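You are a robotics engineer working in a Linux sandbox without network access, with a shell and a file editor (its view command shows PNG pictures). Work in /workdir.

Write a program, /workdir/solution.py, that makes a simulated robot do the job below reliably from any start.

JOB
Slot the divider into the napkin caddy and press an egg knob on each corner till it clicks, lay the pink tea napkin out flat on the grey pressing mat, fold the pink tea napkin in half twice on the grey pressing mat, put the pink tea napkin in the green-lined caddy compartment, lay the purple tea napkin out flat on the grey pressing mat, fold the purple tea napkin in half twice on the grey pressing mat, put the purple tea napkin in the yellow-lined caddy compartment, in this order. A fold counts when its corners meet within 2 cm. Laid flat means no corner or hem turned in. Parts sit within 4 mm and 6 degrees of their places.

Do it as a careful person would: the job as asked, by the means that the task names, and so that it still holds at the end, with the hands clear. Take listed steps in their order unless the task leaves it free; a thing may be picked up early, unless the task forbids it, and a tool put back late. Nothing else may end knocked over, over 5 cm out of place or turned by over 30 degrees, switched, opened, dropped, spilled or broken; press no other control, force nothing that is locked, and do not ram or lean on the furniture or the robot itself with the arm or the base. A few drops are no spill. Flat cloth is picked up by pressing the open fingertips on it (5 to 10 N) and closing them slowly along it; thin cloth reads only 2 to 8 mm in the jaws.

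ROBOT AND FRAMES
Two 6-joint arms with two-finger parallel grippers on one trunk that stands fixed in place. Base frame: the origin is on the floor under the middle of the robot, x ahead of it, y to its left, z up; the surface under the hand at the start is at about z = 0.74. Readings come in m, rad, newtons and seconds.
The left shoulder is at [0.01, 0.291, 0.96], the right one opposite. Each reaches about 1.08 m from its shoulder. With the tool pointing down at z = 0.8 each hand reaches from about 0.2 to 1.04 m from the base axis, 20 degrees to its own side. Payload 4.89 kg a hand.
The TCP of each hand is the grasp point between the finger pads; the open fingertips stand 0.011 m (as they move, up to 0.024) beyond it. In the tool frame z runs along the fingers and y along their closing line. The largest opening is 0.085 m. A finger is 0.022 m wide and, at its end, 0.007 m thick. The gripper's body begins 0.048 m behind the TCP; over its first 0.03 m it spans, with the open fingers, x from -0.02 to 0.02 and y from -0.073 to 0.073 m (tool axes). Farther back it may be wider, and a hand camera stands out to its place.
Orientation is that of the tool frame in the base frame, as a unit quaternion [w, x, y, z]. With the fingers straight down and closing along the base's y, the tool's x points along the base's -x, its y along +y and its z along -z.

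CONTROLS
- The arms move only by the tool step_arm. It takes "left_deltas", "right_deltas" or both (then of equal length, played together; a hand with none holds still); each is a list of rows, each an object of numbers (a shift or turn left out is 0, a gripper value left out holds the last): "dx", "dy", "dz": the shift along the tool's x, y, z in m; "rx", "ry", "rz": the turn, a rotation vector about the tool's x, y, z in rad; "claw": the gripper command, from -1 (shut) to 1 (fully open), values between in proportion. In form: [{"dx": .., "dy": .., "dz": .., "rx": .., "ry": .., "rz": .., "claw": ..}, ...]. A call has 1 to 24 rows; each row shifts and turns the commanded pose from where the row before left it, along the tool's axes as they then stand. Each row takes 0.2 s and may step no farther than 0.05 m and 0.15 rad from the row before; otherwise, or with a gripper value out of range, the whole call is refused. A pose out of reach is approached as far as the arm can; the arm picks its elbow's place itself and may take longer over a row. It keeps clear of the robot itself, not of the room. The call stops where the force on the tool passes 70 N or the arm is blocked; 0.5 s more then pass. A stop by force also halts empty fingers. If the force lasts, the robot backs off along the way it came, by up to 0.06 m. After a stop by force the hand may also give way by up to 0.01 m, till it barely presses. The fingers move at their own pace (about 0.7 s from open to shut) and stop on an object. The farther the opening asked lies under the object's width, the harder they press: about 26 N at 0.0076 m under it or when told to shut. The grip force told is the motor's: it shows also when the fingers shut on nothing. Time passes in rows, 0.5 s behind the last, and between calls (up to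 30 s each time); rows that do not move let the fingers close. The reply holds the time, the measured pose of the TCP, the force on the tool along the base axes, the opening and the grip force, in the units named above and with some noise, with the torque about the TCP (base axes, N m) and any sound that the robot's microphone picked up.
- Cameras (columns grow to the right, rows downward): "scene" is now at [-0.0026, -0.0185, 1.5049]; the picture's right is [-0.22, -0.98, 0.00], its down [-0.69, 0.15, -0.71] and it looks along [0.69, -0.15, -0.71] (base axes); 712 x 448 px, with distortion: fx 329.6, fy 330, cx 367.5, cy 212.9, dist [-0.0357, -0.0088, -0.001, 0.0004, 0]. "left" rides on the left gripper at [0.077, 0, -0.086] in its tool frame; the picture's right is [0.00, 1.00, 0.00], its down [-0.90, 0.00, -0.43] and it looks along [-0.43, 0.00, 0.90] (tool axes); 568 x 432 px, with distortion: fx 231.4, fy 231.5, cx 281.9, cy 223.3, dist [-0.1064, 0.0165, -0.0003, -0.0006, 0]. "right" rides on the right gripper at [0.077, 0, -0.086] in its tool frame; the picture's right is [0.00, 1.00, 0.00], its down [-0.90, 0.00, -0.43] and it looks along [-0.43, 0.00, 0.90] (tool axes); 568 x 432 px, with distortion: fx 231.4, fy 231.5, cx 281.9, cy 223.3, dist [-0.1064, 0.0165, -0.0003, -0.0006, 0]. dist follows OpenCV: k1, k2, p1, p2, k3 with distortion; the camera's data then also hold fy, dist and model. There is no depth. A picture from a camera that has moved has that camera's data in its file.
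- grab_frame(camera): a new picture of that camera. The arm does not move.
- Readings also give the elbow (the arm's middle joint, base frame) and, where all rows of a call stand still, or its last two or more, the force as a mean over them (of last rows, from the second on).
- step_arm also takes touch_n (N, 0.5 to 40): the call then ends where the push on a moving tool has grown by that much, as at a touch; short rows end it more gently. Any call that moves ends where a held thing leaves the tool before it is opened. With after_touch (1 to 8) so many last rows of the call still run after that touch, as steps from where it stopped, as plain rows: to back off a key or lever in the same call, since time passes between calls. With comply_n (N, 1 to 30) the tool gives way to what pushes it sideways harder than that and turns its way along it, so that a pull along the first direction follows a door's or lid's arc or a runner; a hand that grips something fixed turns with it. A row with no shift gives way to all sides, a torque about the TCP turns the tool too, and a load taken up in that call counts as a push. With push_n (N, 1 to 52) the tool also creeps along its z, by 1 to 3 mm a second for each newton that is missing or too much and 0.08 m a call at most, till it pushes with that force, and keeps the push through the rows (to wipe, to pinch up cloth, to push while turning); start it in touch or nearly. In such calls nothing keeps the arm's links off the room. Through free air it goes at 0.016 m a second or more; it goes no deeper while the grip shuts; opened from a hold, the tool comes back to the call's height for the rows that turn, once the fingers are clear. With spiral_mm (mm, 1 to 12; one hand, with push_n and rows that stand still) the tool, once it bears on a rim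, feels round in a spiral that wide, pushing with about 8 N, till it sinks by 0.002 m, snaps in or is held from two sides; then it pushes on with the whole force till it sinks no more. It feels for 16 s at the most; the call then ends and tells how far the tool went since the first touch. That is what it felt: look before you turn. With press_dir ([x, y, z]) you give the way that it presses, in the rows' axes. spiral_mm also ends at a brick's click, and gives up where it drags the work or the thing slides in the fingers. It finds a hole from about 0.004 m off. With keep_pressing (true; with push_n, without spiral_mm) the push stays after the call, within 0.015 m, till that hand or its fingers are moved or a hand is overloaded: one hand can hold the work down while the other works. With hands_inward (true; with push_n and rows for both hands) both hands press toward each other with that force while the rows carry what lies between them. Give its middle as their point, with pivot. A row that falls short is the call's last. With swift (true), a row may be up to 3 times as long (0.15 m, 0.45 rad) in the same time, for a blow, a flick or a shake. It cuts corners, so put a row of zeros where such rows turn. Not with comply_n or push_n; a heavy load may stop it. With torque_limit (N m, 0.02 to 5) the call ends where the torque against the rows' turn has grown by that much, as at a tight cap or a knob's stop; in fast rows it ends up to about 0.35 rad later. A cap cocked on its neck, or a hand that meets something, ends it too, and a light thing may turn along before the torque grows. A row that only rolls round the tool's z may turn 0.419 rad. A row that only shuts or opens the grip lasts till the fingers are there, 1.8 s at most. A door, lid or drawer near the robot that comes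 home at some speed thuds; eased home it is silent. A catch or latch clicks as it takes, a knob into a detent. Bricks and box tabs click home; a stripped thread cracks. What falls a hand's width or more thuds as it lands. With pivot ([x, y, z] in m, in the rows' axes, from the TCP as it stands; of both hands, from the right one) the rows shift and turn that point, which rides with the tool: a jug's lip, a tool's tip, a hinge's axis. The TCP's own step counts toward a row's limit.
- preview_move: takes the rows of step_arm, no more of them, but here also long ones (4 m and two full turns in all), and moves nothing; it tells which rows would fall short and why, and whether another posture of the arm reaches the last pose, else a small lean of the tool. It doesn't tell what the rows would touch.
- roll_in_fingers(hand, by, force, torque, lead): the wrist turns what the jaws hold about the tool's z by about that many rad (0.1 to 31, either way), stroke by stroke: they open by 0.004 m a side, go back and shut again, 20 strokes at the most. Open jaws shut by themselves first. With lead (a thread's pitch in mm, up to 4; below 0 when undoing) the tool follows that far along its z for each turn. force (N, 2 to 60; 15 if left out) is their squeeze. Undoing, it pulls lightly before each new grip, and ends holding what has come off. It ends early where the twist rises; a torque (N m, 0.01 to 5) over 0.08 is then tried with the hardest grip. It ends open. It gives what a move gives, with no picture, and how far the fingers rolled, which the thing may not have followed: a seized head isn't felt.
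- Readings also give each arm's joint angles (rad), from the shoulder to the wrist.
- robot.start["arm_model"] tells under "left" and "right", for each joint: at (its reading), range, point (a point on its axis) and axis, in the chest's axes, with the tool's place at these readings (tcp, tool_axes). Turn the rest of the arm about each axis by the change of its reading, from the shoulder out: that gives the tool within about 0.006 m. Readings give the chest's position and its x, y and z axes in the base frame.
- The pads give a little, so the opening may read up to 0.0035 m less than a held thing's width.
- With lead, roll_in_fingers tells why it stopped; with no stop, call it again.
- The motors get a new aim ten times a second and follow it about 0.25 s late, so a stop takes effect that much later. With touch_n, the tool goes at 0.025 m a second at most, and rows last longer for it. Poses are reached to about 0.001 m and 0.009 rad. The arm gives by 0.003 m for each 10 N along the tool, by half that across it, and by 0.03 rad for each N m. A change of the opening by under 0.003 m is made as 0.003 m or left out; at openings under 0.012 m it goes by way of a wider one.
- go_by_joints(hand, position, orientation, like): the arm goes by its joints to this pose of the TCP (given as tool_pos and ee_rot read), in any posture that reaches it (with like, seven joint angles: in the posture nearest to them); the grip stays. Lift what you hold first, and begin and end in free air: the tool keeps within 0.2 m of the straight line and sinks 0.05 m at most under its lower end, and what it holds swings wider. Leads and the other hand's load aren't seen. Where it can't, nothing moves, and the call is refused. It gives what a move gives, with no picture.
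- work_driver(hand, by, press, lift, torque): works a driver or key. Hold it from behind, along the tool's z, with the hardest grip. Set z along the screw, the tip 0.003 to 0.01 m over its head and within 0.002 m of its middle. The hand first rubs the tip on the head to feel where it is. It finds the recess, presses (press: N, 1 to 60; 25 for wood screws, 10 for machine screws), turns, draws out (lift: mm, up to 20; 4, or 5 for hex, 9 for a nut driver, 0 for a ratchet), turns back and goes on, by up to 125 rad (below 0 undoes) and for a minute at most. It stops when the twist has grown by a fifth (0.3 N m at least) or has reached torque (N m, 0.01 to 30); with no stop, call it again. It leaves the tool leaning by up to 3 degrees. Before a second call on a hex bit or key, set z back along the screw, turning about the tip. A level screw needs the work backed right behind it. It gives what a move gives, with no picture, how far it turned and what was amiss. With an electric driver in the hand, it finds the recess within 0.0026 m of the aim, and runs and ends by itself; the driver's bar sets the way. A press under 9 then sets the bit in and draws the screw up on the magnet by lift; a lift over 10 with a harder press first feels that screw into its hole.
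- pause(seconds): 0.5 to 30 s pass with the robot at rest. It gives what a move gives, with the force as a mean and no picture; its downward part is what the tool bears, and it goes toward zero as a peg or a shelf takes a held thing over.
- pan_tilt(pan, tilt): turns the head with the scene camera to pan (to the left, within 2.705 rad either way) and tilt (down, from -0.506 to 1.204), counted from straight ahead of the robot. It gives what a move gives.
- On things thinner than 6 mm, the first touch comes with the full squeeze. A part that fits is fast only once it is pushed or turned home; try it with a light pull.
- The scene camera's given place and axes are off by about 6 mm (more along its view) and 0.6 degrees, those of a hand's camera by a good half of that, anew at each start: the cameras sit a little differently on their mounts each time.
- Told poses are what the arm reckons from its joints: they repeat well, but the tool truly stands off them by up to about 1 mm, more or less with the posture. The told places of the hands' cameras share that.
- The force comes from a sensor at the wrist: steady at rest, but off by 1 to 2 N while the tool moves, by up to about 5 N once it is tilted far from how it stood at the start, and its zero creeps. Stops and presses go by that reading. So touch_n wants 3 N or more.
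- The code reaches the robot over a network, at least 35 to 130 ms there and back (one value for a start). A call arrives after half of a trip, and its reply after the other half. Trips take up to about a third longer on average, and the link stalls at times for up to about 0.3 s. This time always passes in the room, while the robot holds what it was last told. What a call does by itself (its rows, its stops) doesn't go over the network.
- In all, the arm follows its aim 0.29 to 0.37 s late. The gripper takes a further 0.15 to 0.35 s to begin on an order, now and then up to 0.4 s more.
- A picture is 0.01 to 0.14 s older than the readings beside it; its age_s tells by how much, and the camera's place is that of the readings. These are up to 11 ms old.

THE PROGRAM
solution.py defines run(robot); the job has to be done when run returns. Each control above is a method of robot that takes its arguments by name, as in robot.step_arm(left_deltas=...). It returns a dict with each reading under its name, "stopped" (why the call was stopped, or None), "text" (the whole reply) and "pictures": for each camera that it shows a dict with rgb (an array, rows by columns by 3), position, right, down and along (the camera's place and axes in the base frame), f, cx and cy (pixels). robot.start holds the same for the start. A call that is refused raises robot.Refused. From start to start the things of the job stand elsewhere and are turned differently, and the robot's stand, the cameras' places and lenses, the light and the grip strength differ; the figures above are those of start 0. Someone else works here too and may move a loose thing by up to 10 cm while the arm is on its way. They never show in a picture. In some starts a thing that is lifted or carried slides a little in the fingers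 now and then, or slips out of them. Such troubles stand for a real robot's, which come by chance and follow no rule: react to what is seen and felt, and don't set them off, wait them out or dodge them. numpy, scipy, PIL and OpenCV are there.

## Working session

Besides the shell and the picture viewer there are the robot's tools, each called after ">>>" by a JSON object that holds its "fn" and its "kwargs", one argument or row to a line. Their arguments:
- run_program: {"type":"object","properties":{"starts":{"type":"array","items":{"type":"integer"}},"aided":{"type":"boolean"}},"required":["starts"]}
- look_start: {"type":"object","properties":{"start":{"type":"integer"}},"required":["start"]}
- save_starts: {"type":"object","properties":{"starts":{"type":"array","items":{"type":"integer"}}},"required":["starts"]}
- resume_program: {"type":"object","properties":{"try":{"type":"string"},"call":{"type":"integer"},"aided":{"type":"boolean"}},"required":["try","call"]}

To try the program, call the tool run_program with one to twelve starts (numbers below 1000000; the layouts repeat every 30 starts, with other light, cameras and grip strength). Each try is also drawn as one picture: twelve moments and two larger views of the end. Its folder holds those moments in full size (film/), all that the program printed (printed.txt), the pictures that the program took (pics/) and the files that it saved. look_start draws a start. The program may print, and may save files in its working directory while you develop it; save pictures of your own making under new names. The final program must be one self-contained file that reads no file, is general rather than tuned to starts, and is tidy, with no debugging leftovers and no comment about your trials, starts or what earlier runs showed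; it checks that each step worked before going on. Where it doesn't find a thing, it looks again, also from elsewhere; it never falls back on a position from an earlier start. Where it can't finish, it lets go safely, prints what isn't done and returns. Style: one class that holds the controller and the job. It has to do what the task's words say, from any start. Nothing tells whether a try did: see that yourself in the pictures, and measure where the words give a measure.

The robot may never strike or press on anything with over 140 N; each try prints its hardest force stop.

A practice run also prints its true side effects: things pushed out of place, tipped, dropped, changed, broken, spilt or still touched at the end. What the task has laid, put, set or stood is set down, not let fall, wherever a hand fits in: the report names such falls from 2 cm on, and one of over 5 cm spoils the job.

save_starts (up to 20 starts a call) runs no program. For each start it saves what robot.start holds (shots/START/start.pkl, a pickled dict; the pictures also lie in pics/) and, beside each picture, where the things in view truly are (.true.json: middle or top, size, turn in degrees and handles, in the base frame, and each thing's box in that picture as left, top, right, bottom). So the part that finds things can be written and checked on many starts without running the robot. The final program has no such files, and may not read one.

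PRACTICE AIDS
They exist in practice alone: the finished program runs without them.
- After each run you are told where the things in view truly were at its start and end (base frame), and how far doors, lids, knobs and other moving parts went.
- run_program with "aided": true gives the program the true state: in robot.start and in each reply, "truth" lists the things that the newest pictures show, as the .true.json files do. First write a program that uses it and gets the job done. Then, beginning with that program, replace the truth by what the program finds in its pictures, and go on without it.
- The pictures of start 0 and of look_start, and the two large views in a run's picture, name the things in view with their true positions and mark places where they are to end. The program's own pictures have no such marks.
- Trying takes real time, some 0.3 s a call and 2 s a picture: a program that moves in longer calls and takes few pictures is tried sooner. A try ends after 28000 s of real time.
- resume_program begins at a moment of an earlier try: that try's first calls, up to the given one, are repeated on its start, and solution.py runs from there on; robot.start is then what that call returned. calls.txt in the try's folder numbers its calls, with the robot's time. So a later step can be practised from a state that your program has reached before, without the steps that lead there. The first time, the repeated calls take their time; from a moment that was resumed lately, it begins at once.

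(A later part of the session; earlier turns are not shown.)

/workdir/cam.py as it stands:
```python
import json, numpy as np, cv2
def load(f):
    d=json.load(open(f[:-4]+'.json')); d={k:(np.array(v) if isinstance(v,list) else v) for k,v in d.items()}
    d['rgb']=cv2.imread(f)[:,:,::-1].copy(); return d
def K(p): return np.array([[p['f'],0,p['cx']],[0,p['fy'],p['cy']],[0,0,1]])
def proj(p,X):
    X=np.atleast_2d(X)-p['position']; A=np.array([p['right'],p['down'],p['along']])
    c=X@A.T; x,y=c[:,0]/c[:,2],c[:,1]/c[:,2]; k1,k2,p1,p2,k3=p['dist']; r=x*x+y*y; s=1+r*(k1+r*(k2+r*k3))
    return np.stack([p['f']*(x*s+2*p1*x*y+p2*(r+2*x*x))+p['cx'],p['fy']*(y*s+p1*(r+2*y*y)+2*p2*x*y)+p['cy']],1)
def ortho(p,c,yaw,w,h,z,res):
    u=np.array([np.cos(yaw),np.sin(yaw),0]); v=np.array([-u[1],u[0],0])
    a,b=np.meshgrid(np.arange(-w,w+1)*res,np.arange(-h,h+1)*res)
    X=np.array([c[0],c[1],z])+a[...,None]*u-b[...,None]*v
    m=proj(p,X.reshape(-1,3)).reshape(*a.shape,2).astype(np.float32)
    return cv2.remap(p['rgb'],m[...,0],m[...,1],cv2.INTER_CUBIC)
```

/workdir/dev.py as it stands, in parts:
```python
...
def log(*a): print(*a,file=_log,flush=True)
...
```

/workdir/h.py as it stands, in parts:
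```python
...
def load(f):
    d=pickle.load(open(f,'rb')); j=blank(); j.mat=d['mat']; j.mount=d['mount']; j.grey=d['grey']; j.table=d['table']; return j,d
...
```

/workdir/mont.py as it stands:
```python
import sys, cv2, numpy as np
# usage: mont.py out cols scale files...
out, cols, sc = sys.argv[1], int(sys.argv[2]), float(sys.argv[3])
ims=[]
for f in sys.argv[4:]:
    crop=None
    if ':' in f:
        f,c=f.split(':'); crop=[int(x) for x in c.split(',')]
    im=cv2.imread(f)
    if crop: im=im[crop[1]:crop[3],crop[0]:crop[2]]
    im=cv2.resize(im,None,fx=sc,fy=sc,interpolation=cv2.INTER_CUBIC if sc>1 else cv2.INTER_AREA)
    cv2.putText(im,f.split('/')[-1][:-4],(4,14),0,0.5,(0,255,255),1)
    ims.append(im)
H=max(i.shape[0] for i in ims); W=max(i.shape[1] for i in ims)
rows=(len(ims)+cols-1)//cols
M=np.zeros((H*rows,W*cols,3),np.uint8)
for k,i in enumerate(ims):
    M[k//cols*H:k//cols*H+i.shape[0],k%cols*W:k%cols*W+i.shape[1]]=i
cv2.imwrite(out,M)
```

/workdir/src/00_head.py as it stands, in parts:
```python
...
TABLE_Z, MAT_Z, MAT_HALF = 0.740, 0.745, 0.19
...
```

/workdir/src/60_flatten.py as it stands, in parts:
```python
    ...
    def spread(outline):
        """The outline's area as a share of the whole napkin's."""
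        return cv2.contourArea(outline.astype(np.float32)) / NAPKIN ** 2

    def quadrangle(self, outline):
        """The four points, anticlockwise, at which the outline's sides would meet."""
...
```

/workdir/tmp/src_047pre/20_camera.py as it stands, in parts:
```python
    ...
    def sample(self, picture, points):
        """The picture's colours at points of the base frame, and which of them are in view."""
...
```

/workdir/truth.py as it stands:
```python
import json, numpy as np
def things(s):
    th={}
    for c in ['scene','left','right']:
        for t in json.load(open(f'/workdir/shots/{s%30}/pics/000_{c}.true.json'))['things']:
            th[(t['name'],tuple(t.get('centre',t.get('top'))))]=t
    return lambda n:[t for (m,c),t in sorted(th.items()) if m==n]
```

```bash
cd /workdir; grep -H WALL runs/048_start1/log.txt runs/047_start43/log.txt; for s in 43 44 45 46 47 48 49 50 51 52 58 60; do echo "== $s $(grep -h PUSHMODE runs/047_start$s/log.txt)"; grep -hE "^(OFFS|NUDGE|FOUR|STUCK|END|ASSEMBLED)" runs/047_start$s/log.txt | sed -e "s/\.0\([],]\)/\1/g; s/'//g" | cut -c1-150; done
```

```text
runs/048_start1/log.txt:WALL 1798121583.7023287
runs/047_start43/log.txt:WALL 1798118656.4646564
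== 43 PUSHMODE [True]
ASSEMBLED 246.1 253.39578080177307
OFFS fold1 [[24, 6, 3], [22, 6, 2]] {tilt: 0, sweep: 1}
NUDGE [[-16, -6], [-14, -6]]
OFFS nudged [[8, 0, 3], [10, 3, 6]] {tilt: 0, sweep: 1, nudge: 2.0}
OFFS half [[8, 0, 3], [10, 3, 6]] {tilt: 0, sweep: 1, nudge: 2.0}
FOUR fold2 21 [[-2, 10, 0], [-1, -10, -5], [4, -9, 4], [-0, 9, 0]] {tilt: 0, sweep: 1, nudge: 2.0}
FOUR final 178 [[-86, 37, -3], [70, -37, -5], [62, -60, -2], [-47, 60, 12]] {tilt: 0, sweep: 1, nudge: 2.0}
STUCK time
END 1473.8 2812.385221719742
== 44 PUSHMODE [False]
ASSEMBLED 245.0 254.1857259273529
OFFS fold1 [[4, -24, 2], [25, -12, 11]] {tilt: 0.45, sweep: 0}
NUDGE [[4, 17], [-17, 18]]
OFFS nudged [[11, -7, 1], [8, 7, 15]] {tilt: 0.45, sweep: 0, nudge: 2.0}
OFFS half [[11, -7, 1], [8, 7, 15]] {tilt: 0.45, sweep: 0, nudge: 2.0}
FOUR fold2 11 [[-2, -2, 1], [6, 4, 2], [1, -3, -1], [-4, 0, -0]] {tilt: 0.45, sweep: 0, nudge: 2.0}
FOUR final 20 [[1, 6, -0], [1, -14, 4], [-2, 3, -2], [-1, 4, -0]] {tilt: 0.45, sweep: 0, nudge: 2.0}
OFFS fold1 [[16, -6, 13], [20, -4, 10]] {tilt: 0, sweep: 1, nudge: 2.0}
NUDGE [[-8, 5], [-12, 5]]
OFFS nudged [[11, 2, 18], [10, -1, 8]] {tilt: 0, sweep: 1, nudge: 2.0}
OFFS half [[9, 0, 13], [10, -1, 8]] {tilt: 0, sweep: 1, nudge: 2.0}
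FOUR fold2 32 [[-1, -15, -1], [0, 15, 11], [1, 4, -6], [-2, -4, -2]] {tilt: 0.45, sweep: 0, nudge: 2.0}
FOUR final 30 [[-5, 8, 1], [15, -13, 7], [-7, -3, -9], [-4, 7, -1]] {tilt: 0.45, sweep: 0, nudge: 2.0}
END 1228.9 2194.9430029392242
== 45 PUSHMODE [False]
ASSEMBLED 186.8 181.08490228652954
OFFS fold1 [[17, 8, -11], [24, 5, 1]] {tilt: 0.45, sweep: 0}
NUDGE [[-9, -7], [-16, -7]]
OFFS nudged [[6, 2, -10], [11, 2, 4]] {tilt: 0.45, sweep: 0, nudge: 4.0}
OFFS half [[6, 2, -10], [11, 2, 4]] {tilt: 0.45, sweep: 0, nudge: 4.0}
FOUR fold2 280 [[-5, 136, 7], [9, 140, -4], [10, -136, -2], [-12, -139, -3]] {tilt: 0, sweep: 1, nudge: 4.0}
OFFS fold1 [[16, -2, -5], [18, -6, -3]] {tilt: 0, sweep: 0, nudge: 4.0}
NUDGE [[-8, 4], [-10, 4]]
OFFS nudged [[9, 2, -7], [6, -2, -4]] {tilt: 0, sweep: 0, nudge: 4.0}
OFFS half [[9, 2, -7], [6, -2, -4]] {tilt: 0, sweep: 0, nudge: 4.0}
FOUR fold2 29 [[2, -14, 5], [-3, 8, 1], [0, 14, -3], [1, -8, -3]] {tilt: 0, sweep: 0, nudge: 4.0}
FOUR final 22 [[-8, 2, 4], [10, -6, 3], [9, 4, -4], [-10, 1, -4]] {tilt: 0, sweep: 0, nudge: 4.0}
STUCK time
END 1713.8 2705.053456544876
== 46 PUSHMODE [False]
ASSEMBLED 184.1 182.7434003353119
OFFS fold1 [[1, -3, 1], [-2, -2, 0]] {tilt: 0, sweep: 1}
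NUDGE [[7, 3], [10, 3]]
OFFS nudged [[6, -2, 2], [6, -1, -4]] {tilt: 0, sweep: 1, nudge: 4.0}
OFFS half [[6, -2, 2], [6, -1, -4]] {tilt: 0, sweep: 1, nudge: 4.0}
FOUR fold2 291 [[-0, 148, -4], [-4, 132, -4], [1, -136, 3], [4, -144, 3]] {tilt: 0, sweep: 1, nudge: 4.0}
OFFS fold1 [[-8, -9, 10], [9, -8, 12]] {tilt: 0.45, sweep: 0, nudge: 4.0}
NUDGE [[16, 7], [-1, 9]]
OFFS nudged [[7, -3, 11], [7, -1, 12]] {tilt: 0.45, sweep: 0, nudge: 2.0}
OFFS half [[7, -3, 11], [7, -1, 12]] {tilt: 0.45, sweep: 0, nudge: 2.0}
FOUR fold2 276 [[10, 139, -5], [16, 131, 6], [-9, -135, 5], [-17, -136, -7]] {tilt: 0, sweep: 1, nudge: 2.0}
STUCK time
END 1550.9 2713.505718946457
== 47 PUSHMODE [False]
ASSEMBLED 214.2 219.79160141944885
OFFS fold1 [[25, -8, 4], [19, -1, -2]] {tilt: 0.45, sweep: 0}
NUDGE [[-17, 5], [-11, 5]]
OFFS nudged [[11, -5, 5], [9, -3, -6]] {tilt: 0.45, sweep: 0, nudge: 2.0}
NUDGE [[-3, 4], [-1, 4]]
OFFS nudged [[11, -5, 5], [8, -2, 0]] {tilt: 0.45, sweep: 0, nudge: 2.0}
OFFS half [[11, -5, 5], [8, -2, 0]] {tilt: 0.45, sweep: 0, nudge: 2.0}
FOUR fold2 14 [[-5, -7, -3], [0, -2, 9], [5, 3, -3], [-2, 5, -3]] {tilt: 0, sweep: 0, nudge: 2.0}
FOUR final 19 [[-4, 6, 2], [7, -6, 6], [-7, -3, -6], [3, 3, -4]] {tilt: 0, sweep: 0, nudge: 2.0}
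OFFS fold1 [[11, -1, -2], [1, 4, 7]] {tilt: 0.45, sweep: 0, nudge: 2.0}
NUDGE [[-3, -1], [7, -1]]
OFFS nudged [[8, -3, 0], [5, 2, 7]] {tilt: 0.45, sweep: 0, nudge: 2.0}
OFFS half [[8, -3, 0], [5, 2, 7]] {tilt: 0.45, sweep: 0, nudge: 2.0}
FOUR fold2 126 [[-26, 55, 7], [28, -51, -0], [29, -58, -4], [-30, 53, -2]] {tilt: 0.45, sweep: 0, nudge: 2.0}
FOUR final 153 [[48, 41, 1], [-54, -50, 0], [-63, -34, 6], [68, 42, -8]] {tilt: 0.45, sweep: 0, nudge: 2.0}
END 1114.3 2163.149305343628
== 48 PUSHMODE [False]
STUCK the pressing mat was not found
END 6.5 7.081643104553223
== 49 PUSHMODE [False]
ASSEMBLED 198.2 202.74397325515747
OFFS fold1 [[22, -9, 9], [15, -7, -6]] {tilt: 0, sweep: 0}
NUDGE [[-14, 8], [-7, 8]]
OFFS nudged [[22, -9, 9], [8, -1, -4]] {tilt: 0, sweep: 0, nudge: 2.0}
NUDGE [[-14, 5], [-0, 5]]
OFFS nudged [[10, -7, 11], [8, -3, -7]] {tilt: 0, sweep: 0, nudge: 4.0}
OFFS half [[10, -7, 11], [8, -3, -7]] {tilt: 0, sweep: 0, nudge: 4.0}
FOUR fold2 17 [[-1, -3, -3], [1, 3, 12], [2, 1, -4], [-2, -0, -4]] {tilt: 0, sweep: 0, nudge: 4.0}
FOUR final 21 [[-4, -4, -1], [7, -1, 13], [1, 2, -5], [-3, 4, -5]] {tilt: 0, sweep: 0, nudge: 4.0}
OFFS fold1 [[10, -17, -6], [28, -17, 11]] {tilt: 0.45, sweep: 0, nudge: 4.0}
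NUDGE [[-2, 16], [-20, 17]]
OFFS nudged [[11, -3, -7], [8, 2, 16]] {tilt: 0.45, sweep: 0, nudge: 4.0}
OFFS half [[11, -3, -7], [8, 2, 16]] {tilt: 0.45, sweep: 0, nudge: 4.0}
FOUR fold2 279 [[2, 140, 2], [27, 134, -5], [-9, -136, 10], [-21, -138, -6]] {tilt: 0, sweep: 1, nudge: 4.0}
STUCK time
END 1285.9 2247.8023388385773
== 50 PUSHMODE [True]
STUCK the divider does not sit in its slots
END 189.8 169.63417553901672
== 51 PUSHMODE [False]
ASSEMBLED 196.1 201.47011756896973
OFFS fold1 [[-1, -5, 3], [10, 2, 3]] {tilt: 0, sweep: 1}
NUDGE [[9, 1], [-2, 1]]
OFFS nudged [[8, -2, 3], [7, 3, 2]] {tilt: 0, sweep: 1, nudge: 2.0}
OFFS half [[8, -2, 3], [7, 3, 2]] {tilt: 0, sweep: 1, nudge: 2.0}
FOUR fold2 111 [[-23, 41, -0], [19, -51, -0], [19, -45, -0], [-16, 54, 1]] {tilt: 0, sweep: 1, nudge: 2.0}
FOUR final 206 [[11, 51, -5], [-56, 3, 3], [-72, -68, 8], [117, 14, -5]] {tilt: 0, sweep: 1, nudge: 2.0}
STUCK time
END 1412.8 2524.5612359046936
== 52 PUSHMODE [True]
ASSEMBLED 211.4 197.58917570114136
OFFS fold1 [[8, -17, 16], [20, -8, 0]] {tilt: 0, sweep: 1}
NUDGE [[-0, 12], [-12, 12]]
OFFS nudged [[11, -7, 16], [7, 0, 7]] {tilt: 0, sweep: 1, nudge: 2.0}
NUDGE [[-3, 3], [1, 3]]
OFFS nudged [[10, -7, 16], [8, 1, 7]] {tilt: 0, sweep: 1, nudge: 4.0}
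OFFS half [[10, -7, 16], [8, 1, 7]] {tilt: 0, sweep: 1, nudge: 4.0}
FOUR fold2 276 [[-2, 139, -5], [11, 133, 11], [-1, -137, -1], [-10, -136, -5]] {tilt: 0.45, sweep: 0, nudge: 4.0}
OFFS fold1 [[8, 1, -7], [26, 3, 7]] {tilt: 0, sweep: 0, nudge: 4.0}
NUDGE [[-0, -3], [-18, -2]]
OFFS nudged [[5, 1, -7], [12, 2, 4]] {tilt: 0, sweep: 0, nudge: 4.0}
OFFS half [[5, 1, -7], [12, 2, 4]] {tilt: 0, sweep: 0, nudge: 4.0}
FOUR fold2 24 [[-3, -2, 8], [-4, 9, 2], [4, 5, -6], [1, -13, -5]] {tilt: 0, sweep: 0, nudge: 4.0}
FOUR final 24 [[-10, -0, 9], [-0, -8, 4], [8, 4, -6], [3, 5, -5]] {tilt: 0, sweep: 0, nudge: 4.0}
OFFS fold1 [[22, 20, -7], [-5, 17, 0]] {tilt: 0, sweep: 1, nudge: 4.0}
NUDGE [[-14, -19], [13, -17]]
OFFS nudged [[11, 5, 6], [10, 0, 0]] {tilt: 0, sweep: 1, nudge: 4.0}
OFFS half [[11, 5, 6], [10, 0, 0]] {tilt: 0, sweep: 1, nudge: 4.0}
FOUR fold2 280 [[-14, 135, 2], [-4, 141, 3], [16, -138, -2], [4, -137, -2]] {tilt: 0, sweep: 0, nudge: 4.0}
STUCK time
END 1399.6 2354.5418961048126
== 58 PUSHMODE [False]
ASSEMBLED 217.7 228.40078926086426
OFFS fold1 [[-2, -8, 2], [21, -6, -6]] {tilt: 0, sweep: 1}
NUDGE [[10, 6], [-13, 7]]
OFFS nudged [[7, -1, 2], [9, 3, -3]] {tilt: 0, sweep: 1, nudge: 4.0}
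OFFS half [[7, -1, 2], [9, 3, -3]] {tilt: 0, sweep: 1, nudge: 4.0}
FOUR fold2 10 [[-4, 1, 1], [0, -2, 1], [6, 0, -0], [-4, 1, -0]] {tilt: 0.45, sweep: 0, nudge: 4.0}
FOUR final 211 [[59, 76, -3], [-60, -91, 20], [-57, -66, -4], [59, 80, -12]] {tilt: 0.45, sweep: 0, nudge: 4.0}
OFFS fold1 [[27, 3, 0], [-1, 14, 9]] {tilt: 0, sweep: 0, nudge: 4.0}
NUDGE [[-19, -9], [9, -7]]
OFFS nudged [[8, -7, 6], [8, 6, 9]] {tilt: 0, sweep: 0, nudge: 4.0}
OFFS half [[8, -7, 6], [8, 6, 9]] {tilt: 0, sweep: 0, nudge: 4.0}
FOUR fold2 15 [[-3, -6, -3], [1, 6, 5], [4, -1, -3], [-2, 2, 0]] {tilt: 0, sweep: 1, nudge: 4.0}
FOUR final 19 [[-7, 1, -3], [4, -11, 6], [3, 5, -4], [2, 7, 1]] {tilt: 0, sweep: 1, nudge: 4.0}
END 946.8 1746.911056280136
== 60 PUSHMODE [False]
ASSEMBLED 207.7 197.1877052783966
OFFS fold1 [[-1, -14, 9], [24, -12, 8]] {tilt: 0, sweep: 0}
NUDGE [[9, 12], [-16, 13]]
OFFS nudged [[9, -2, 11], [8, 1, 10]] {tilt: 0, sweep: 0, nudge: 4.0}
OFFS half [[9, -2, 11], [8, 1, 10]] {tilt: 0, sweep: 0, nudge: 4.0}
FOUR fold2 14 [[-5, -1, -4], [4, -0, -3], [-1, -2, 9], [0, 4, -4]] {tilt: 0.45, sweep: 0, nudge: 4.0}
FOUR final 122 [[-42, 17, -20], [31, 0, 18], [62, -18, 20], [-51, 0, -19]] {tilt: 0.45, sweep: 0, nudge: 4.0}
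STUCK time
END 1364.4 2168.1180024147034
```

```bash
cd /workdir
cat > seq.py <<'E'
import sys,re,glob
for d in sorted(glob.glob(f'runs/{sys.argv[1]}_*')):
    out=[];last=None
    for l in open(d+'/log.txt'):
        if l.startswith('DRAW'):
            n,c,sp=l.split()[1],l.split()[2],l.split()[4]
            if "'flaws'" in l: out.append('%s:%s%s'%(n,sp,re.search(r"'flaws', (\[.*?\])",l).group(1).replace(' ',''))+(re.search(r"\((-?[\d.]+), 7",l).group(1) if "'combed', 0" in l else ''))
            elif l.rstrip().endswith('()'):
                if not out or ':'+sp not in out[-1]: out.append('%s:%s'%(n,sp))
                out.append('L%d'%(l.count("'left'")+l.count("'right'")))
            else: out.append(n+l[l.rindex('('):].strip().replace("'",'').replace(' ',''))
        if l.startswith('BITE False'): out.append('MISS')
    print(d[-2:],' '.join(out)); print()
E
python3 seq.py 047
```

```text
43 1:0.19 L1 2:0.33 L2 3:0.65 L2 4:0.87 L2 5:0.87 L2 6:0.89 L2 7:0.99[12]-0.0005 8:1.00[] 11(fold1,True) 16(half,) 19(fold2,True) 21(stow,True) 22:0.28 L1 23:0.28 L2 24:0.57 L2 25:0.72 L2 26:0.78 L2 27:0.98[14,13,11]0.0 28:0.95[23,19,13,8] 29:0.97[16,11,10,8] 30:0.97[19,14,9,8] L2 32:0.97[13,10,8]0.0 33:0.96[25,15,9,8] 34:0.95[24,14,13,10,8] 35:0.96[22,14,12,10] L2 37:0.97[12,9,9,8]0.0 38:0.95[21,19,14,12,10,10,9] 39:0.96[15,10,9,8,8]

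44 1:0.19 L1 2:0.44 L2 3:0.75 L2 4:0.97[15,12,10,8]0.0 5:1.00[7] 8(fold1,True) 13(half,) 16(fold2,True) 18(stow,True) 19:0.30 L1 20:0.38 L2 21:0.73 L2 22:0.79 L2 23:0.93[19,19,17,15,14,11,11,11,8]0.0 24:0.95[14,13,11,11,11,10] 25:0.96[13,13,11,9,8] 26:0.95[13,13,10,10,9] L2 28:0.96[13,12,11,10,10,10,8]0.0 29:0.98[11,9] 30:0.99[9] 33(fold1,True) 38(half,) 41(fold2,True) 43(stow,True)

45 1:0.27 L1 2:0.30 L2 3:0.63 L2 4:0.98[10]-0.0005 5:0.98[10,9] 8(fold1,True) 13(half,) MISS 14(fold2,False) 15:0.51 L2 16:1.01[]-0.0011 MISS 17(fold1,False) 18:0.93[32,27,24,20,19,19]-0.0011 19:0.92[34,29,25,22,21,21] 20:0.91[34,30,28,24,22,21] 21:0.96[16,13,10,9] L2 23:0.98[11]-0.0011 24:0.98[] 27(fold1,True) 32(half,) 35(fold2,True) 37(stow,True) 38:0.25 L1 39:0.28 L2 40:0.29 L2 41:0.82 L2 42:0.99[10,9]-0.0005 43:1.00[] MISS 44(fold1,False) 45:0.92[36,29,22,21,18,16,9]-0.0005 46:0.92[34,25,23,20,18,17] 47:0.92[32,27,25,24,22,20,19,8] 48:0.92[35,27,22,21,19,18,8] L2 50:0.94[25,21,19,17,10]-0.0005 51:0.95[27,16,14,12] 52:0.95[27,17,13,13,8] 53:0.95[28,18,14,13] L2 55:1.00[12]-0.0005 56:1.00[] MISS

46 1:0.20 L1 2:0.36 L2 MISS 3:0.36 L2 4:0.56 L2 5:0.97[12,8]-0.0011 6:0.92[60,50,45] L2 MISS 8:0.97[11,9] 9:0.94[61,10,8] L2 11:0.97[9,9]-0.0011 12:0.99[] 15(fold1,True) 20(half,) MISS 21(fold2,False) 22:0.48 L2 23:0.50 L2 24:0.53 L2 25:0.54 L2 26:0.53 L1 27:0.33 L2 28:0.58 L2 29:0.59 L2 30:0.98[11,8]-0.0011 31:0.96[33] 32:0.99[] 35(fold1,True) 40(half,) MISS 41(fold2,False) 42:0.45 L2 43:0.49 L2 44:0.56 L2 45:0.55 L2 46:0.56 L2 47:0.55 L1 48:0.46 L2 49:0.58 L2 50:0.91[28,24,23,22,20,20,13]-0.0005 51:0.97[16,13] 52:0.98[12,10] 53:0.89[13,12,11] L2

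47 1:0.25 L1 MISS 2:0.25 L1 3:0.34 L2 4:0.53 L2 5:0.78 L2 6:0.78 L2 7:0.77 L2 8:0.77 L1 9:0.48 L2 10:0.91 L2 MISS 11:0.93 L2 MISS 12:0.92 L2 MISS 13:0.92 L2 14:1.00[]0.0 17(fold1,True) 24(half,) 27(fold2,True) 29(stow,True) 30:0.26 L1 31:0.44 L2 32:0.60 L2 33:0.99[11,9]0.0 34:1.00[] 37(fold1,True) 42(half,) 45(fold2,True) 47(stow,True)

48 

49 1:0.16 L1 2:0.35 L2 3:0.49 L2 4:0.99[8]-0.0011 5:1.00[] MISS 6(fold1,False) 7:0.93[29,23,23,21,20,20]-0.0005 8:0.93[32,26,24,21,20,18] 9:0.92[32,27,24,23,20] 10:0.93[30,26,24,22,20,19] L2 12:0.95[26,21,19,16,15,11,11,9]-0.0005 13:0.96[14,11,10] 14:0.97[14,12,8,8] 15:0.97[14,10,9,8] L2 17:1.00[8]-0.0005 18:1.00[7] 21(fold1,True) 28(half,) 31(fold2,True) 33(stow,True) 34:0.24 L1 35:0.36 L2 36:0.74 L2 37:0.98[9]0.0 38:0.99[] 41(fold1,True) 46(half,) MISS 47(fold2,False)

50 

51 1:0.18 L1 2:0.34 L2 3:0.45 L2 4:0.57 L2 5:0.59 L2 6:0.61 L2 7:0.61 L1 8:0.38 L2 9:0.76 L2 MISS 10:0.74 L2 MISS 11:0.72 L2 12:0.78 L2 13:1.00[11,8,7]-0.0005 14:1.02[] 17(fold1,True) 22(half,) 25(fold2,True) 27(stow,True) 28:0.30 L1 29:0.35 L2 30:0.69 L2 31:0.97[13,10,8]-0.0011 32:0.99[7] MISS 33(fold1,False) 34:0.92[27,25,24,22,21,21]0.0 35:0.95[20,18,14,14,13,13] 36:0.95[19,16,14,14,12,12] 37:0.96[17,14,12,11,11,10] L2 39:0.96[15,12,12,9,8,8]0.0 40:0.98[9,8] 43(fold1,False)

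52 1:0.17 L1 2:0.39 L2 3:0.52 L2 4:0.70 L2 5:1.01[]0.0 8(fold1,True) 15(half,) MISS 16(fold2,False) 17:0.47 L2 18:0.56 L2 19:0.55 L2 20:1.00[18]-0.0011 L2 22:1.00[12,12]-0.0011 23:1.00[12] 24:1.00[11] 25:0.99[8] 28(fold1,True) 33(half,) 36(fold2,True) 38(stow,True) 39:0.25 L1 40:0.29 L2 41:0.18 L2 42:0.30 L2 43:0.58 L2 44:0.97[19,10,9]-0.0005 45:0.98[12,10,9] 46:0.98[14,11] 47:0.99[9,8] 50(fold1,True) 55(half,) MISS 56(fold2,False)

58 1:0.17 L1 2:0.31 L2 3:0.66 L2 4:0.77 L2 5:0.98[16,9]-0.0005 6:0.99[] 9(fold1,True) 14(half,) 17(fold2,True) 19(stow,True) 20:0.28 L1 21:0.29 L2 22:0.48 L2 23:0.60 L2 24:0.73 L2 25:1.00[7,7]0.0 26:1.00[7] 29(fold1,True) 34(half,) 37(fold2,True) 39(stow,True)

60 1:0.16 L1 MISS 2:0.19 L1 3:0.38 L2 4:0.50 L2 5:0.94[19,15,15,13,12,9,9,8,7]-0.0011 6:0.95[15,9,8,7,7] 7:0.97[8,8,7,7] MISS 8(fold1,False) 9:0.89[42,35,31,29,26,22,8]-0.0005 10:0.56 L2 11:0.96[17,14,11,10,9,7]-0.0005 12:0.95[18,15,12,11] 13:0.97[12,9,8,8] 14:0.55 L2 MISS 15:0.87 L2 16:0.95[21,18,17,13,9,9,8]-0.0005 17:0.96[19,17,14,11,11,9] 18:0.96[19,14,14,11,10] 19:0.96[20,18,15,13,10,9] L2 21:0.97[12,12]-0.0005 22:0.98[16] 23:0.98[16,8] 24:0.98[15,7] L2 26:0.99[16,13]-0.0005 27:0.99[8] 30(fold1,True) 35(half,) 38(fold2,True) 40(stow,True)
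```

```bash
cd /workdir && cat > t20.py <<'E'
import sys,re,glob,numpy as np
from numpy import array
float32=np.float32
np.set_printoptions(precision=2,suppress=True,linewidth=200)
for d in sorted(glob.glob(f'runs/{sys.argv[1]}_*')):
    L=[l.rstrip() for l in open(d+'/log.txt')]
    for i,l in enumerate(L):
        if l.startswith('GRIPS'):
            g=eval(l[6:l.index('}')+1]); P=S=B=None
            for m in L[i+1:i+25]:
                if m.startswith('PRESS') and P is None: P=eval(m[m.index('{'):])
                if m.startswith('STROKED') and S is None: S=eval(m[m.index('{'):])
                if m.startswith('BITE'): B=eval(m[m.index('{'):]); break
            kind='stow' if len(g)==1 else 'f1' if abs(g['left'][1][0])>.7 else 'f2'
            if kind!=sys.argv[2] or not P: continue
            o=d[-2:]
            for h,(p,n,yaw,lean) in g.items():
                t=np.array([-n[1],n[0]])
                o+=' | %s lean%.2f fz %.1f M %+.2f -> fz %.1f fn %+.1f M %+.2f open %.1f %s'%(h[0],lean,P[h][1][2],np.array(P[h][0][:2])@t,S[h][1][2],np.array(S[h][1][:2])@n,np.array(S[h][0][:2])@t,1000*B[h],'MISS' if B[h]<.001 else '    ')
            print(o)
E
python3 t20.py 047 f1; echo; python3 t20.py 047 f2; echo; python3 t20.py 047 stow
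```

```text
43 | l lean0.00 fz 10.0 M -0.06 -> fz 7.9 fn +1.8 M -0.04 open 1.2      | r lean0.00 fz 8.0 M -0.14 -> fz 6.6 fn +0.7 M -0.08 open 2.1     
44 | l lean0.00 fz 10.9 M -0.16 -> fz 9.7 fn -0.2 M -0.01 open 1.4      | r lean0.00 fz 9.7 M -0.04 -> fz 8.7 fn +2.4 M +0.03 open 2.2     
44 | l lean0.00 fz 8.2 M -0.13 -> fz 8.3 fn +2.0 M -0.11 open 1.4      | r lean0.00 fz 10.5 M -0.15 -> fz 9.9 fn +0.9 M -0.03 open 2.2     
45 | l lean0.00 fz 10.9 M -0.12 -> fz 10.0 fn +2.7 M -0.12 open 1.5      | r lean0.00 fz 9.2 M -0.14 -> fz 9.1 fn +2.3 M -0.09 open 1.5     
45 | l lean0.00 fz 10.1 M -0.12 -> fz 9.9 fn -0.2 M -0.05 open 0.0 MISS | r lean0.00 fz 9.7 M -0.11 -> fz 8.9 fn -0.1 M -0.07 open 1.5     
45 | l lean0.00 fz 9.3 M -0.23 -> fz 8.8 fn +1.6 M -0.15 open 1.5      | r lean0.00 fz 10.2 M -0.12 -> fz 8.4 fn +1.6 M -0.11 open 1.5     
45 | l lean0.00 fz 9.8 M -0.10 -> fz 8.9 fn -0.3 M -0.04 open 1.5      | r lean0.00 fz 9.0 M -0.24 -> fz 8.9 fn +2.5 M -0.15 open 0.0 MISS
45 | l lean0.00 fz 10.5 M +0.03 -> fz 9.9 fn +2.5 M +0.04 open 1.5      | r lean0.00 fz 8.0 M -0.09 -> fz 8.5 fn +2.2 M -0.10 open 0.0 MISS
46 | l lean0.00 fz 10.2 M -0.04 -> fz 9.4 fn -0.8 M +0.07 open 2.1      | r lean0.00 fz 10.1 M -0.09 -> fz 8.8 fn -1.0 M +0.06 open 2.1     
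46 | l lean0.00 fz 10.5 M -0.13 -> fz 7.3 fn +1.1 M -0.07 open 2.1      | r lean0.00 fz 9.9 M -0.10 -> fz 7.5 fn +0.4 M -0.01 open 2.1     
47 | l lean0.00 fz 9.0 M -0.15 -> fz 8.9 fn +1.3 M -0.14 open 2.1      | r lean0.00 fz 10.0 M -0.25 -> fz 3.8 fn -1.6 M -0.14 open 2.3     
47 | l lean0.00 fz 10.8 M -0.15 -> fz 3.6 fn -0.2 M -0.06 open 1.6      | r lean0.00 fz 11.3 M -0.17 -> fz 8.5 fn +1.1 M -0.17 open 2.1     
49 | l lean0.00 fz 11.6 M -0.04 -> fz 10.9 fn +1.0 M -0.12 open 1.6      | r lean0.00 fz 10.9 M +0.02 -> fz 11.1 fn +4.3 M -0.02 open 0.0 MISS
49 | l lean0.00 fz 9.3 M -0.03 -> fz 8.2 fn +0.0 M +0.04 open 1.6      | r lean0.00 fz 9.3 M +0.08 -> fz 8.3 fn +0.3 M +0.10 open 1.6     
49 | l lean0.00 fz 11.9 M -0.11 -> fz 11.8 fn +2.8 M -0.07 open 1.6      | r lean0.00 fz 9.0 M +0.04 -> fz 8.7 fn +1.9 M +0.06 open 1.6     
51 | l lean0.00 fz 10.3 M -0.11 -> fz 8.4 fn -0.7 M +0.01 open 1.6      | r lean0.00 fz 9.8 M -0.16 -> fz 10.5 fn -0.1 M -0.05 open 1.6     
51 | l lean0.00 fz 12.4 M -0.07 -> fz 8.1 fn -1.4 M +0.08 open 0.0 MISS | r lean0.00 fz 9.7 M -0.27 -> fz 9.0 fn -1.6 M -0.11 open 1.6     
51 | l lean0.00 fz 11.1 M +0.02 -> fz 10.8 fn +2.3 M -0.03 open 1.2      | r lean0.00 fz 10.2 M -0.20 -> fz 9.6 fn +0.9 M -0.24 open 2.0     
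52 | l lean0.00 fz 10.7 M -0.24 -> fz 7.7 fn -1.7 M -0.13 open 1.3      | r lean0.00 fz 11.3 M -0.17 -> fz 6.6 fn +1.7 M -0.07 open 2.0     
52 | l lean0.00 fz 10.3 M -0.26 -> fz 8.7 fn +1.2 M -0.25 open 2.0      | r lean0.00 fz 11.7 M -0.12 -> fz 8.4 fn +0.0 M +0.10 open 2.3     
52 | l lean0.00 fz 10.8 M -0.32 -> fz 7.5 fn +1.0 M -0.08 open 2.0      | r lean0.00 fz 11.8 M -0.20 -> fz 7.4 fn +0.3 M -0.14 open 1.7     
58 | l lean0.00 fz 9.2 M +0.01 -> fz 9.1 fn -0.9 M -0.00 open 2.0      | r lean0.00 fz 9.7 M -0.07 -> fz 9.5 fn +1.3 M -0.05 open 2.0     
58 | l lean0.00 fz 8.7 M -0.16 -> fz 8.4 fn +0.9 M -0.07 open 2.0      | r lean0.00 fz 8.5 M -0.13 -> fz 7.3 fn -1.6 M -0.04 open 2.0     
60 | l lean0.00 fz 8.0 M -0.05 -> fz 7.8 fn -0.3 M +0.06 open 2.1      | r lean0.00 fz 10.4 M +0.03 -> fz 7.5 fn -1.5 M +0.04 open 0.9 MISS
60 | l lean0.00 fz 8.4 M +0.03 -> fz 7.9 fn -0.1 M +0.06 open 1.5      | r lean0.00 fz 10.4 M -0.16 -> fz 10.4 fn +2.3 M -0.11 open 1.5     

43 | l lean0.27 fz 8.2 M -0.05 -> fz 7.5 fn -2.1 M -0.01 open 2.8      | r lean-0.27 fz 9.1 M -0.00 -> fz 9.4 fn -0.9 M +0.14 open 2.8     
44 | l lean0.27 fz 9.6 M +0.03 -> fz 9.9 fn -0.0 M +0.09 open 2.2      | r lean0.27 fz 9.9 M +0.04 -> fz 8.9 fn +2.7 M -0.00 open 4.0     
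44 | l lean0.27 fz 12.3 M -0.07 -> fz 11.0 fn +2.9 M -0.12 open 2.2      | r lean0.27 fz 7.9 M +0.04 -> fz 6.9 fn -0.4 M -0.00 open 1.4     
45 | l lean0.27 fz 8.5 M -0.02 -> fz 8.6 fn +1.1 M -0.05 open 2.5      | r lean0.27 fz 13.4 M -0.11 -> fz 9.2 fn -2.5 M -0.05 open 0.0 MISS
45 | l lean0.27 fz 8.1 M -0.12 -> fz 8.3 fn -2.0 M +0.05 open 1.5      | r lean0.27 fz 11.0 M -0.11 -> fz 17.4 fn -3.3 M +0.01 open 1.9     
46 | l lean0.27 fz 8.1 M -0.03 -> fz 6.3 fn -2.0 M +0.04 open 0.0 MISS | r lean0.27 fz 7.5 M -0.05 -> fz 1.9 fn +0.4 M +0.00 open 1.6     
46 | l lean0.27 fz 8.2 M -0.03 -> fz 7.4 fn -0.6 M -0.06 open 0.0 MISS | r lean0.27 fz 8.6 M -0.06 -> fz 7.5 fn -1.4 M -0.05 open 2.1     
47 | l lean0.27 fz 8.9 M -0.04 -> fz 7.7 fn -1.2 M +0.15 open 1.6      | r lean0.27 fz 9.3 M +0.02 -> fz 3.3 fn +0.1 M -0.09 open 3.1     
47 | l lean0.27 fz 8.4 M +0.04 -> fz 9.8 fn +3.9 M -0.13 open 2.9      | r lean0.27 fz 10.6 M +0.07 -> fz 10.3 fn -0.9 M -0.03 open 2.3     
49 | l lean0.27 fz 12.2 M -0.32 -> fz 12.9 fn +0.8 M -0.17 open 1.6      | r lean0.27 fz 8.2 M -0.16 -> fz 7.3 fn -2.9 M -0.05 open 3.6     
49 | l lean0.27 fz 9.3 M -0.11 -> fz 9.1 fn +0.9 M -0.13 open 1.6      | r lean0.27 fz 9.1 M -0.19 -> fz 6.6 fn -0.8 M -0.10 open 0.0 MISS
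51 | l lean0.27 fz 9.2 M +0.02 -> fz 8.6 fn -3.5 M +0.12 open 2.0      | r lean0.27 fz 8.7 M -0.21 -> fz 7.3 fn -1.4 M -0.21 open 1.6     
52 | l lean0.27 fz 7.9 M -0.00 -> fz 6.9 fn -1.6 M +0.08 open 1.7      | r lean0.27 fz 6.9 M +0.01 -> fz 5.2 fn +1.5 M +0.08 open 0.3 MISS
52 | l lean0.27 fz 8.8 M -0.17 -> fz 9.4 fn +0.7 M -0.08 open 1.7      | r lean0.27 fz 5.1 M +0.14 -> fz 8.0 fn -0.1 M +0.08 open 1.7     
52 | l lean0.27 fz 5.2 M +0.09 -> fz 7.5 fn +1.4 M -0.01 open 1.7      | r lean0.27 fz 6.7 M +0.07 -> fz 3.5 fn +0.1 M +0.11 open 0.3 MISS
58 | l lean0.27 fz 8.9 M -0.09 -> fz 7.1 fn +0.5 M -0.07 open 3.6      | r lean0.27 fz 8.9 M +0.04 -> fz 7.8 fn -1.5 M +0.04 open 2.4     
58 | l lean0.27 fz 6.8 M -0.13 -> fz 7.6 fn +0.3 M -0.11 open 2.0      | r lean0.27 fz 8.1 M +0.01 -> fz 8.1 fn -1.3 M -0.02 open 1.6     
60 | l lean0.27 fz 8.3 M +0.15 -> fz 7.9 fn -2.0 M -0.02 open 2.4      | r lean-0.27 fz 12.1 M -0.17 -> fz 12.0 fn +0.5 M -0.03 open 2.7     

43 | r lean0.00 fz 13.1 M -0.10 -> fz 8.6 fn +4.6 M -0.00 open 1.6     
44 | r lean0.00 fz 12.9 M -0.16 -> fz 14.0 fn +6.5 M +0.01 open 2.5     
44 | r lean0.00 fz 11.9 M -0.23 -> fz 12.3 fn +5.6 M -0.04 open 2.9     
45 | r lean0.00 fz 12.2 M -0.07 -> fz 14.3 fn +6.7 M +0.04 open 2.5     
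47 | r lean0.00 fz 11.5 M +0.07 -> fz 13.2 fn +7.2 M +0.23 open 2.3     
47 | r lean0.00 fz 11.4 M -0.03 -> fz 13.8 fn +10.5 M -0.00 open 1.6     
49 | r lean0.00 fz 13.5 M -0.19 -> fz 12.5 fn +5.2 M -0.05 open 2.3     
51 | r lean0.00 fz 11.5 M -0.10 -> fz 11.8 fn +8.8 M +0.01 open 1.6     
52 | r lean0.00 fz 11.9 M -0.09 -> fz 9.2 fn +3.0 M -0.07 open 2.0     
58 | r lean0.00 fz 11.8 M -0.10 -> fz 12.9 fn +6.8 M +0.02 open 8.8     
58 | r lean0.00 fz 11.2 M -0.11 -> fz 13.1 fn +6.6 M +0.04 open 3.2     
60 | r lean0.00 fz 12.7 M -0.24 -> fz 13.5 fn +6.8 M -0.06 open 1.2     
```

```bash
cd /workdir && cat > t21.py <<'E'
from h import *
acc=[]
for f in sorted(glob.glob('runs/04[67]_*/d*.pkl')):
    j,d=load(f); o=d['outline']
    if j.spread(o)<.985 or not d['nap']: continue
    C=np.array(d['nap']['own_corners'])[:,:2]; Q=j.quadrangle(o); C=np.array([Q[np.argmin(np.linalg.norm(Q-c,axis=1))] for c in C])
    a,b=np.meshgrid(np.linspace(0,1,301),np.linspace(0,1,301)); P=((1-a)*(1-b))[...,None]*C[0]+(a*(1-b))[...,None]*C[1]+(a*b)[...,None]*C[2]+((1-a)*b)[...,None]*C[3]
    rgb,_=j.sample(d['pic'],np.dstack([P,0*a+MAT_Z+.001])); g=np.log(rgb.sum(-1)+10).astype(np.float32)
    acc.append([cv2.GaussianBlur(g,(0,0),2.)-cv2.GaussianBlur(g,(0,0),5.),d['colour']])
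print(len(acc))
A=np.array([a for a,c in acc])
for ax in (1,2):
    pr=A[:,20:-20].mean(axis=1) if ax==1 else A[:,:,20:-20].mean(axis=2)
    e=(pr**2).mean(0); e=e[12:-12]; x=np.arange(12,289)/300; e=e-cv2.GaussianBlur(e[None].astype(np.float32),(0,0),12)[0]
    print([(n,round(float(np.mean(e*np.cos(2*np.pi*n*x))*1e7),1)) for n in range(8,25)])
im=np.sqrt((A**2).mean(0)); cv2.imwrite('tmp/m.png',cv2.resize(np.clip(im/np.percentile(im[15:-15,15:-15],99)*255,0,255).astype(np.uint8),None,fx=2,fy=2))
E
python3 t21.py
```

```text
94
[(8, -17.0), (9, -25.3), (10, -38.7), (11, -61.9), (12, -61.9), (13, -53.8), (14, -56.6), (15, -51.9), (16, -23.0), (17, 2.5), (18, 11.2), (19, 58.6), (20, 40.7), (21, 35.1), (22, 38.1), (23, 54.7), (24, 5.2)]
[(8, -12.2), (9, -26.9), (10, -38.8), (11, -43.7), (12, -46.1), (13, -45.4), (14, -37.6), (15, -26.8), (16, -18.5), (17, -7.0), (18, 5.8), (19, 19.4), (20, 31.8), (21, 44.3), (22, 45.8), (23, 33.8), (24, 26.2)]
```

View /workdir/tmp/m.png

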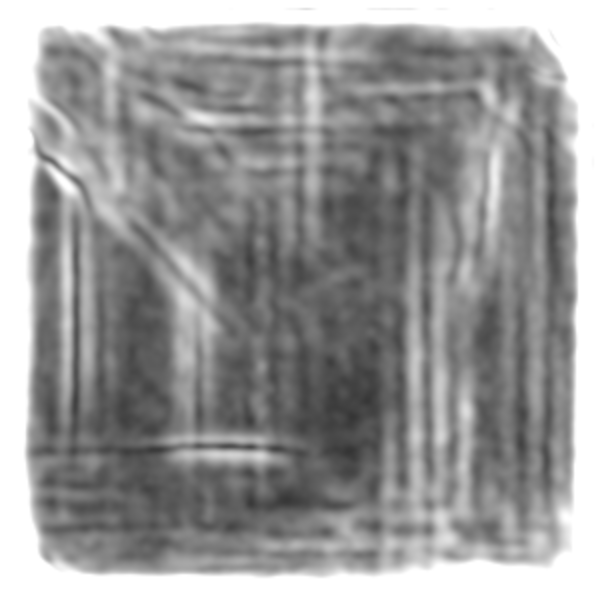

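```bash
cd /workdir && R=runs/047_start; python3 mont.py tmp/m.png 6 0.72 ${R}45/d16.png ${R}45/d17.png ${R}45/d44.png ${R}49/d06.png ${R}51/d33.png ${R}60/d08.png ${R}45/d14.png ${R}46/d21.png ${R}46/d41.png ${R}49/d47.png ${R}52/d16.png ${R}52/d56.png ${R}47/d42.png ${R}47/d45.png ${R}51/d22.png ${R}51/d25.png ${R}51/d43.png ${R}60/d10.png
```

```text
(no output)
```

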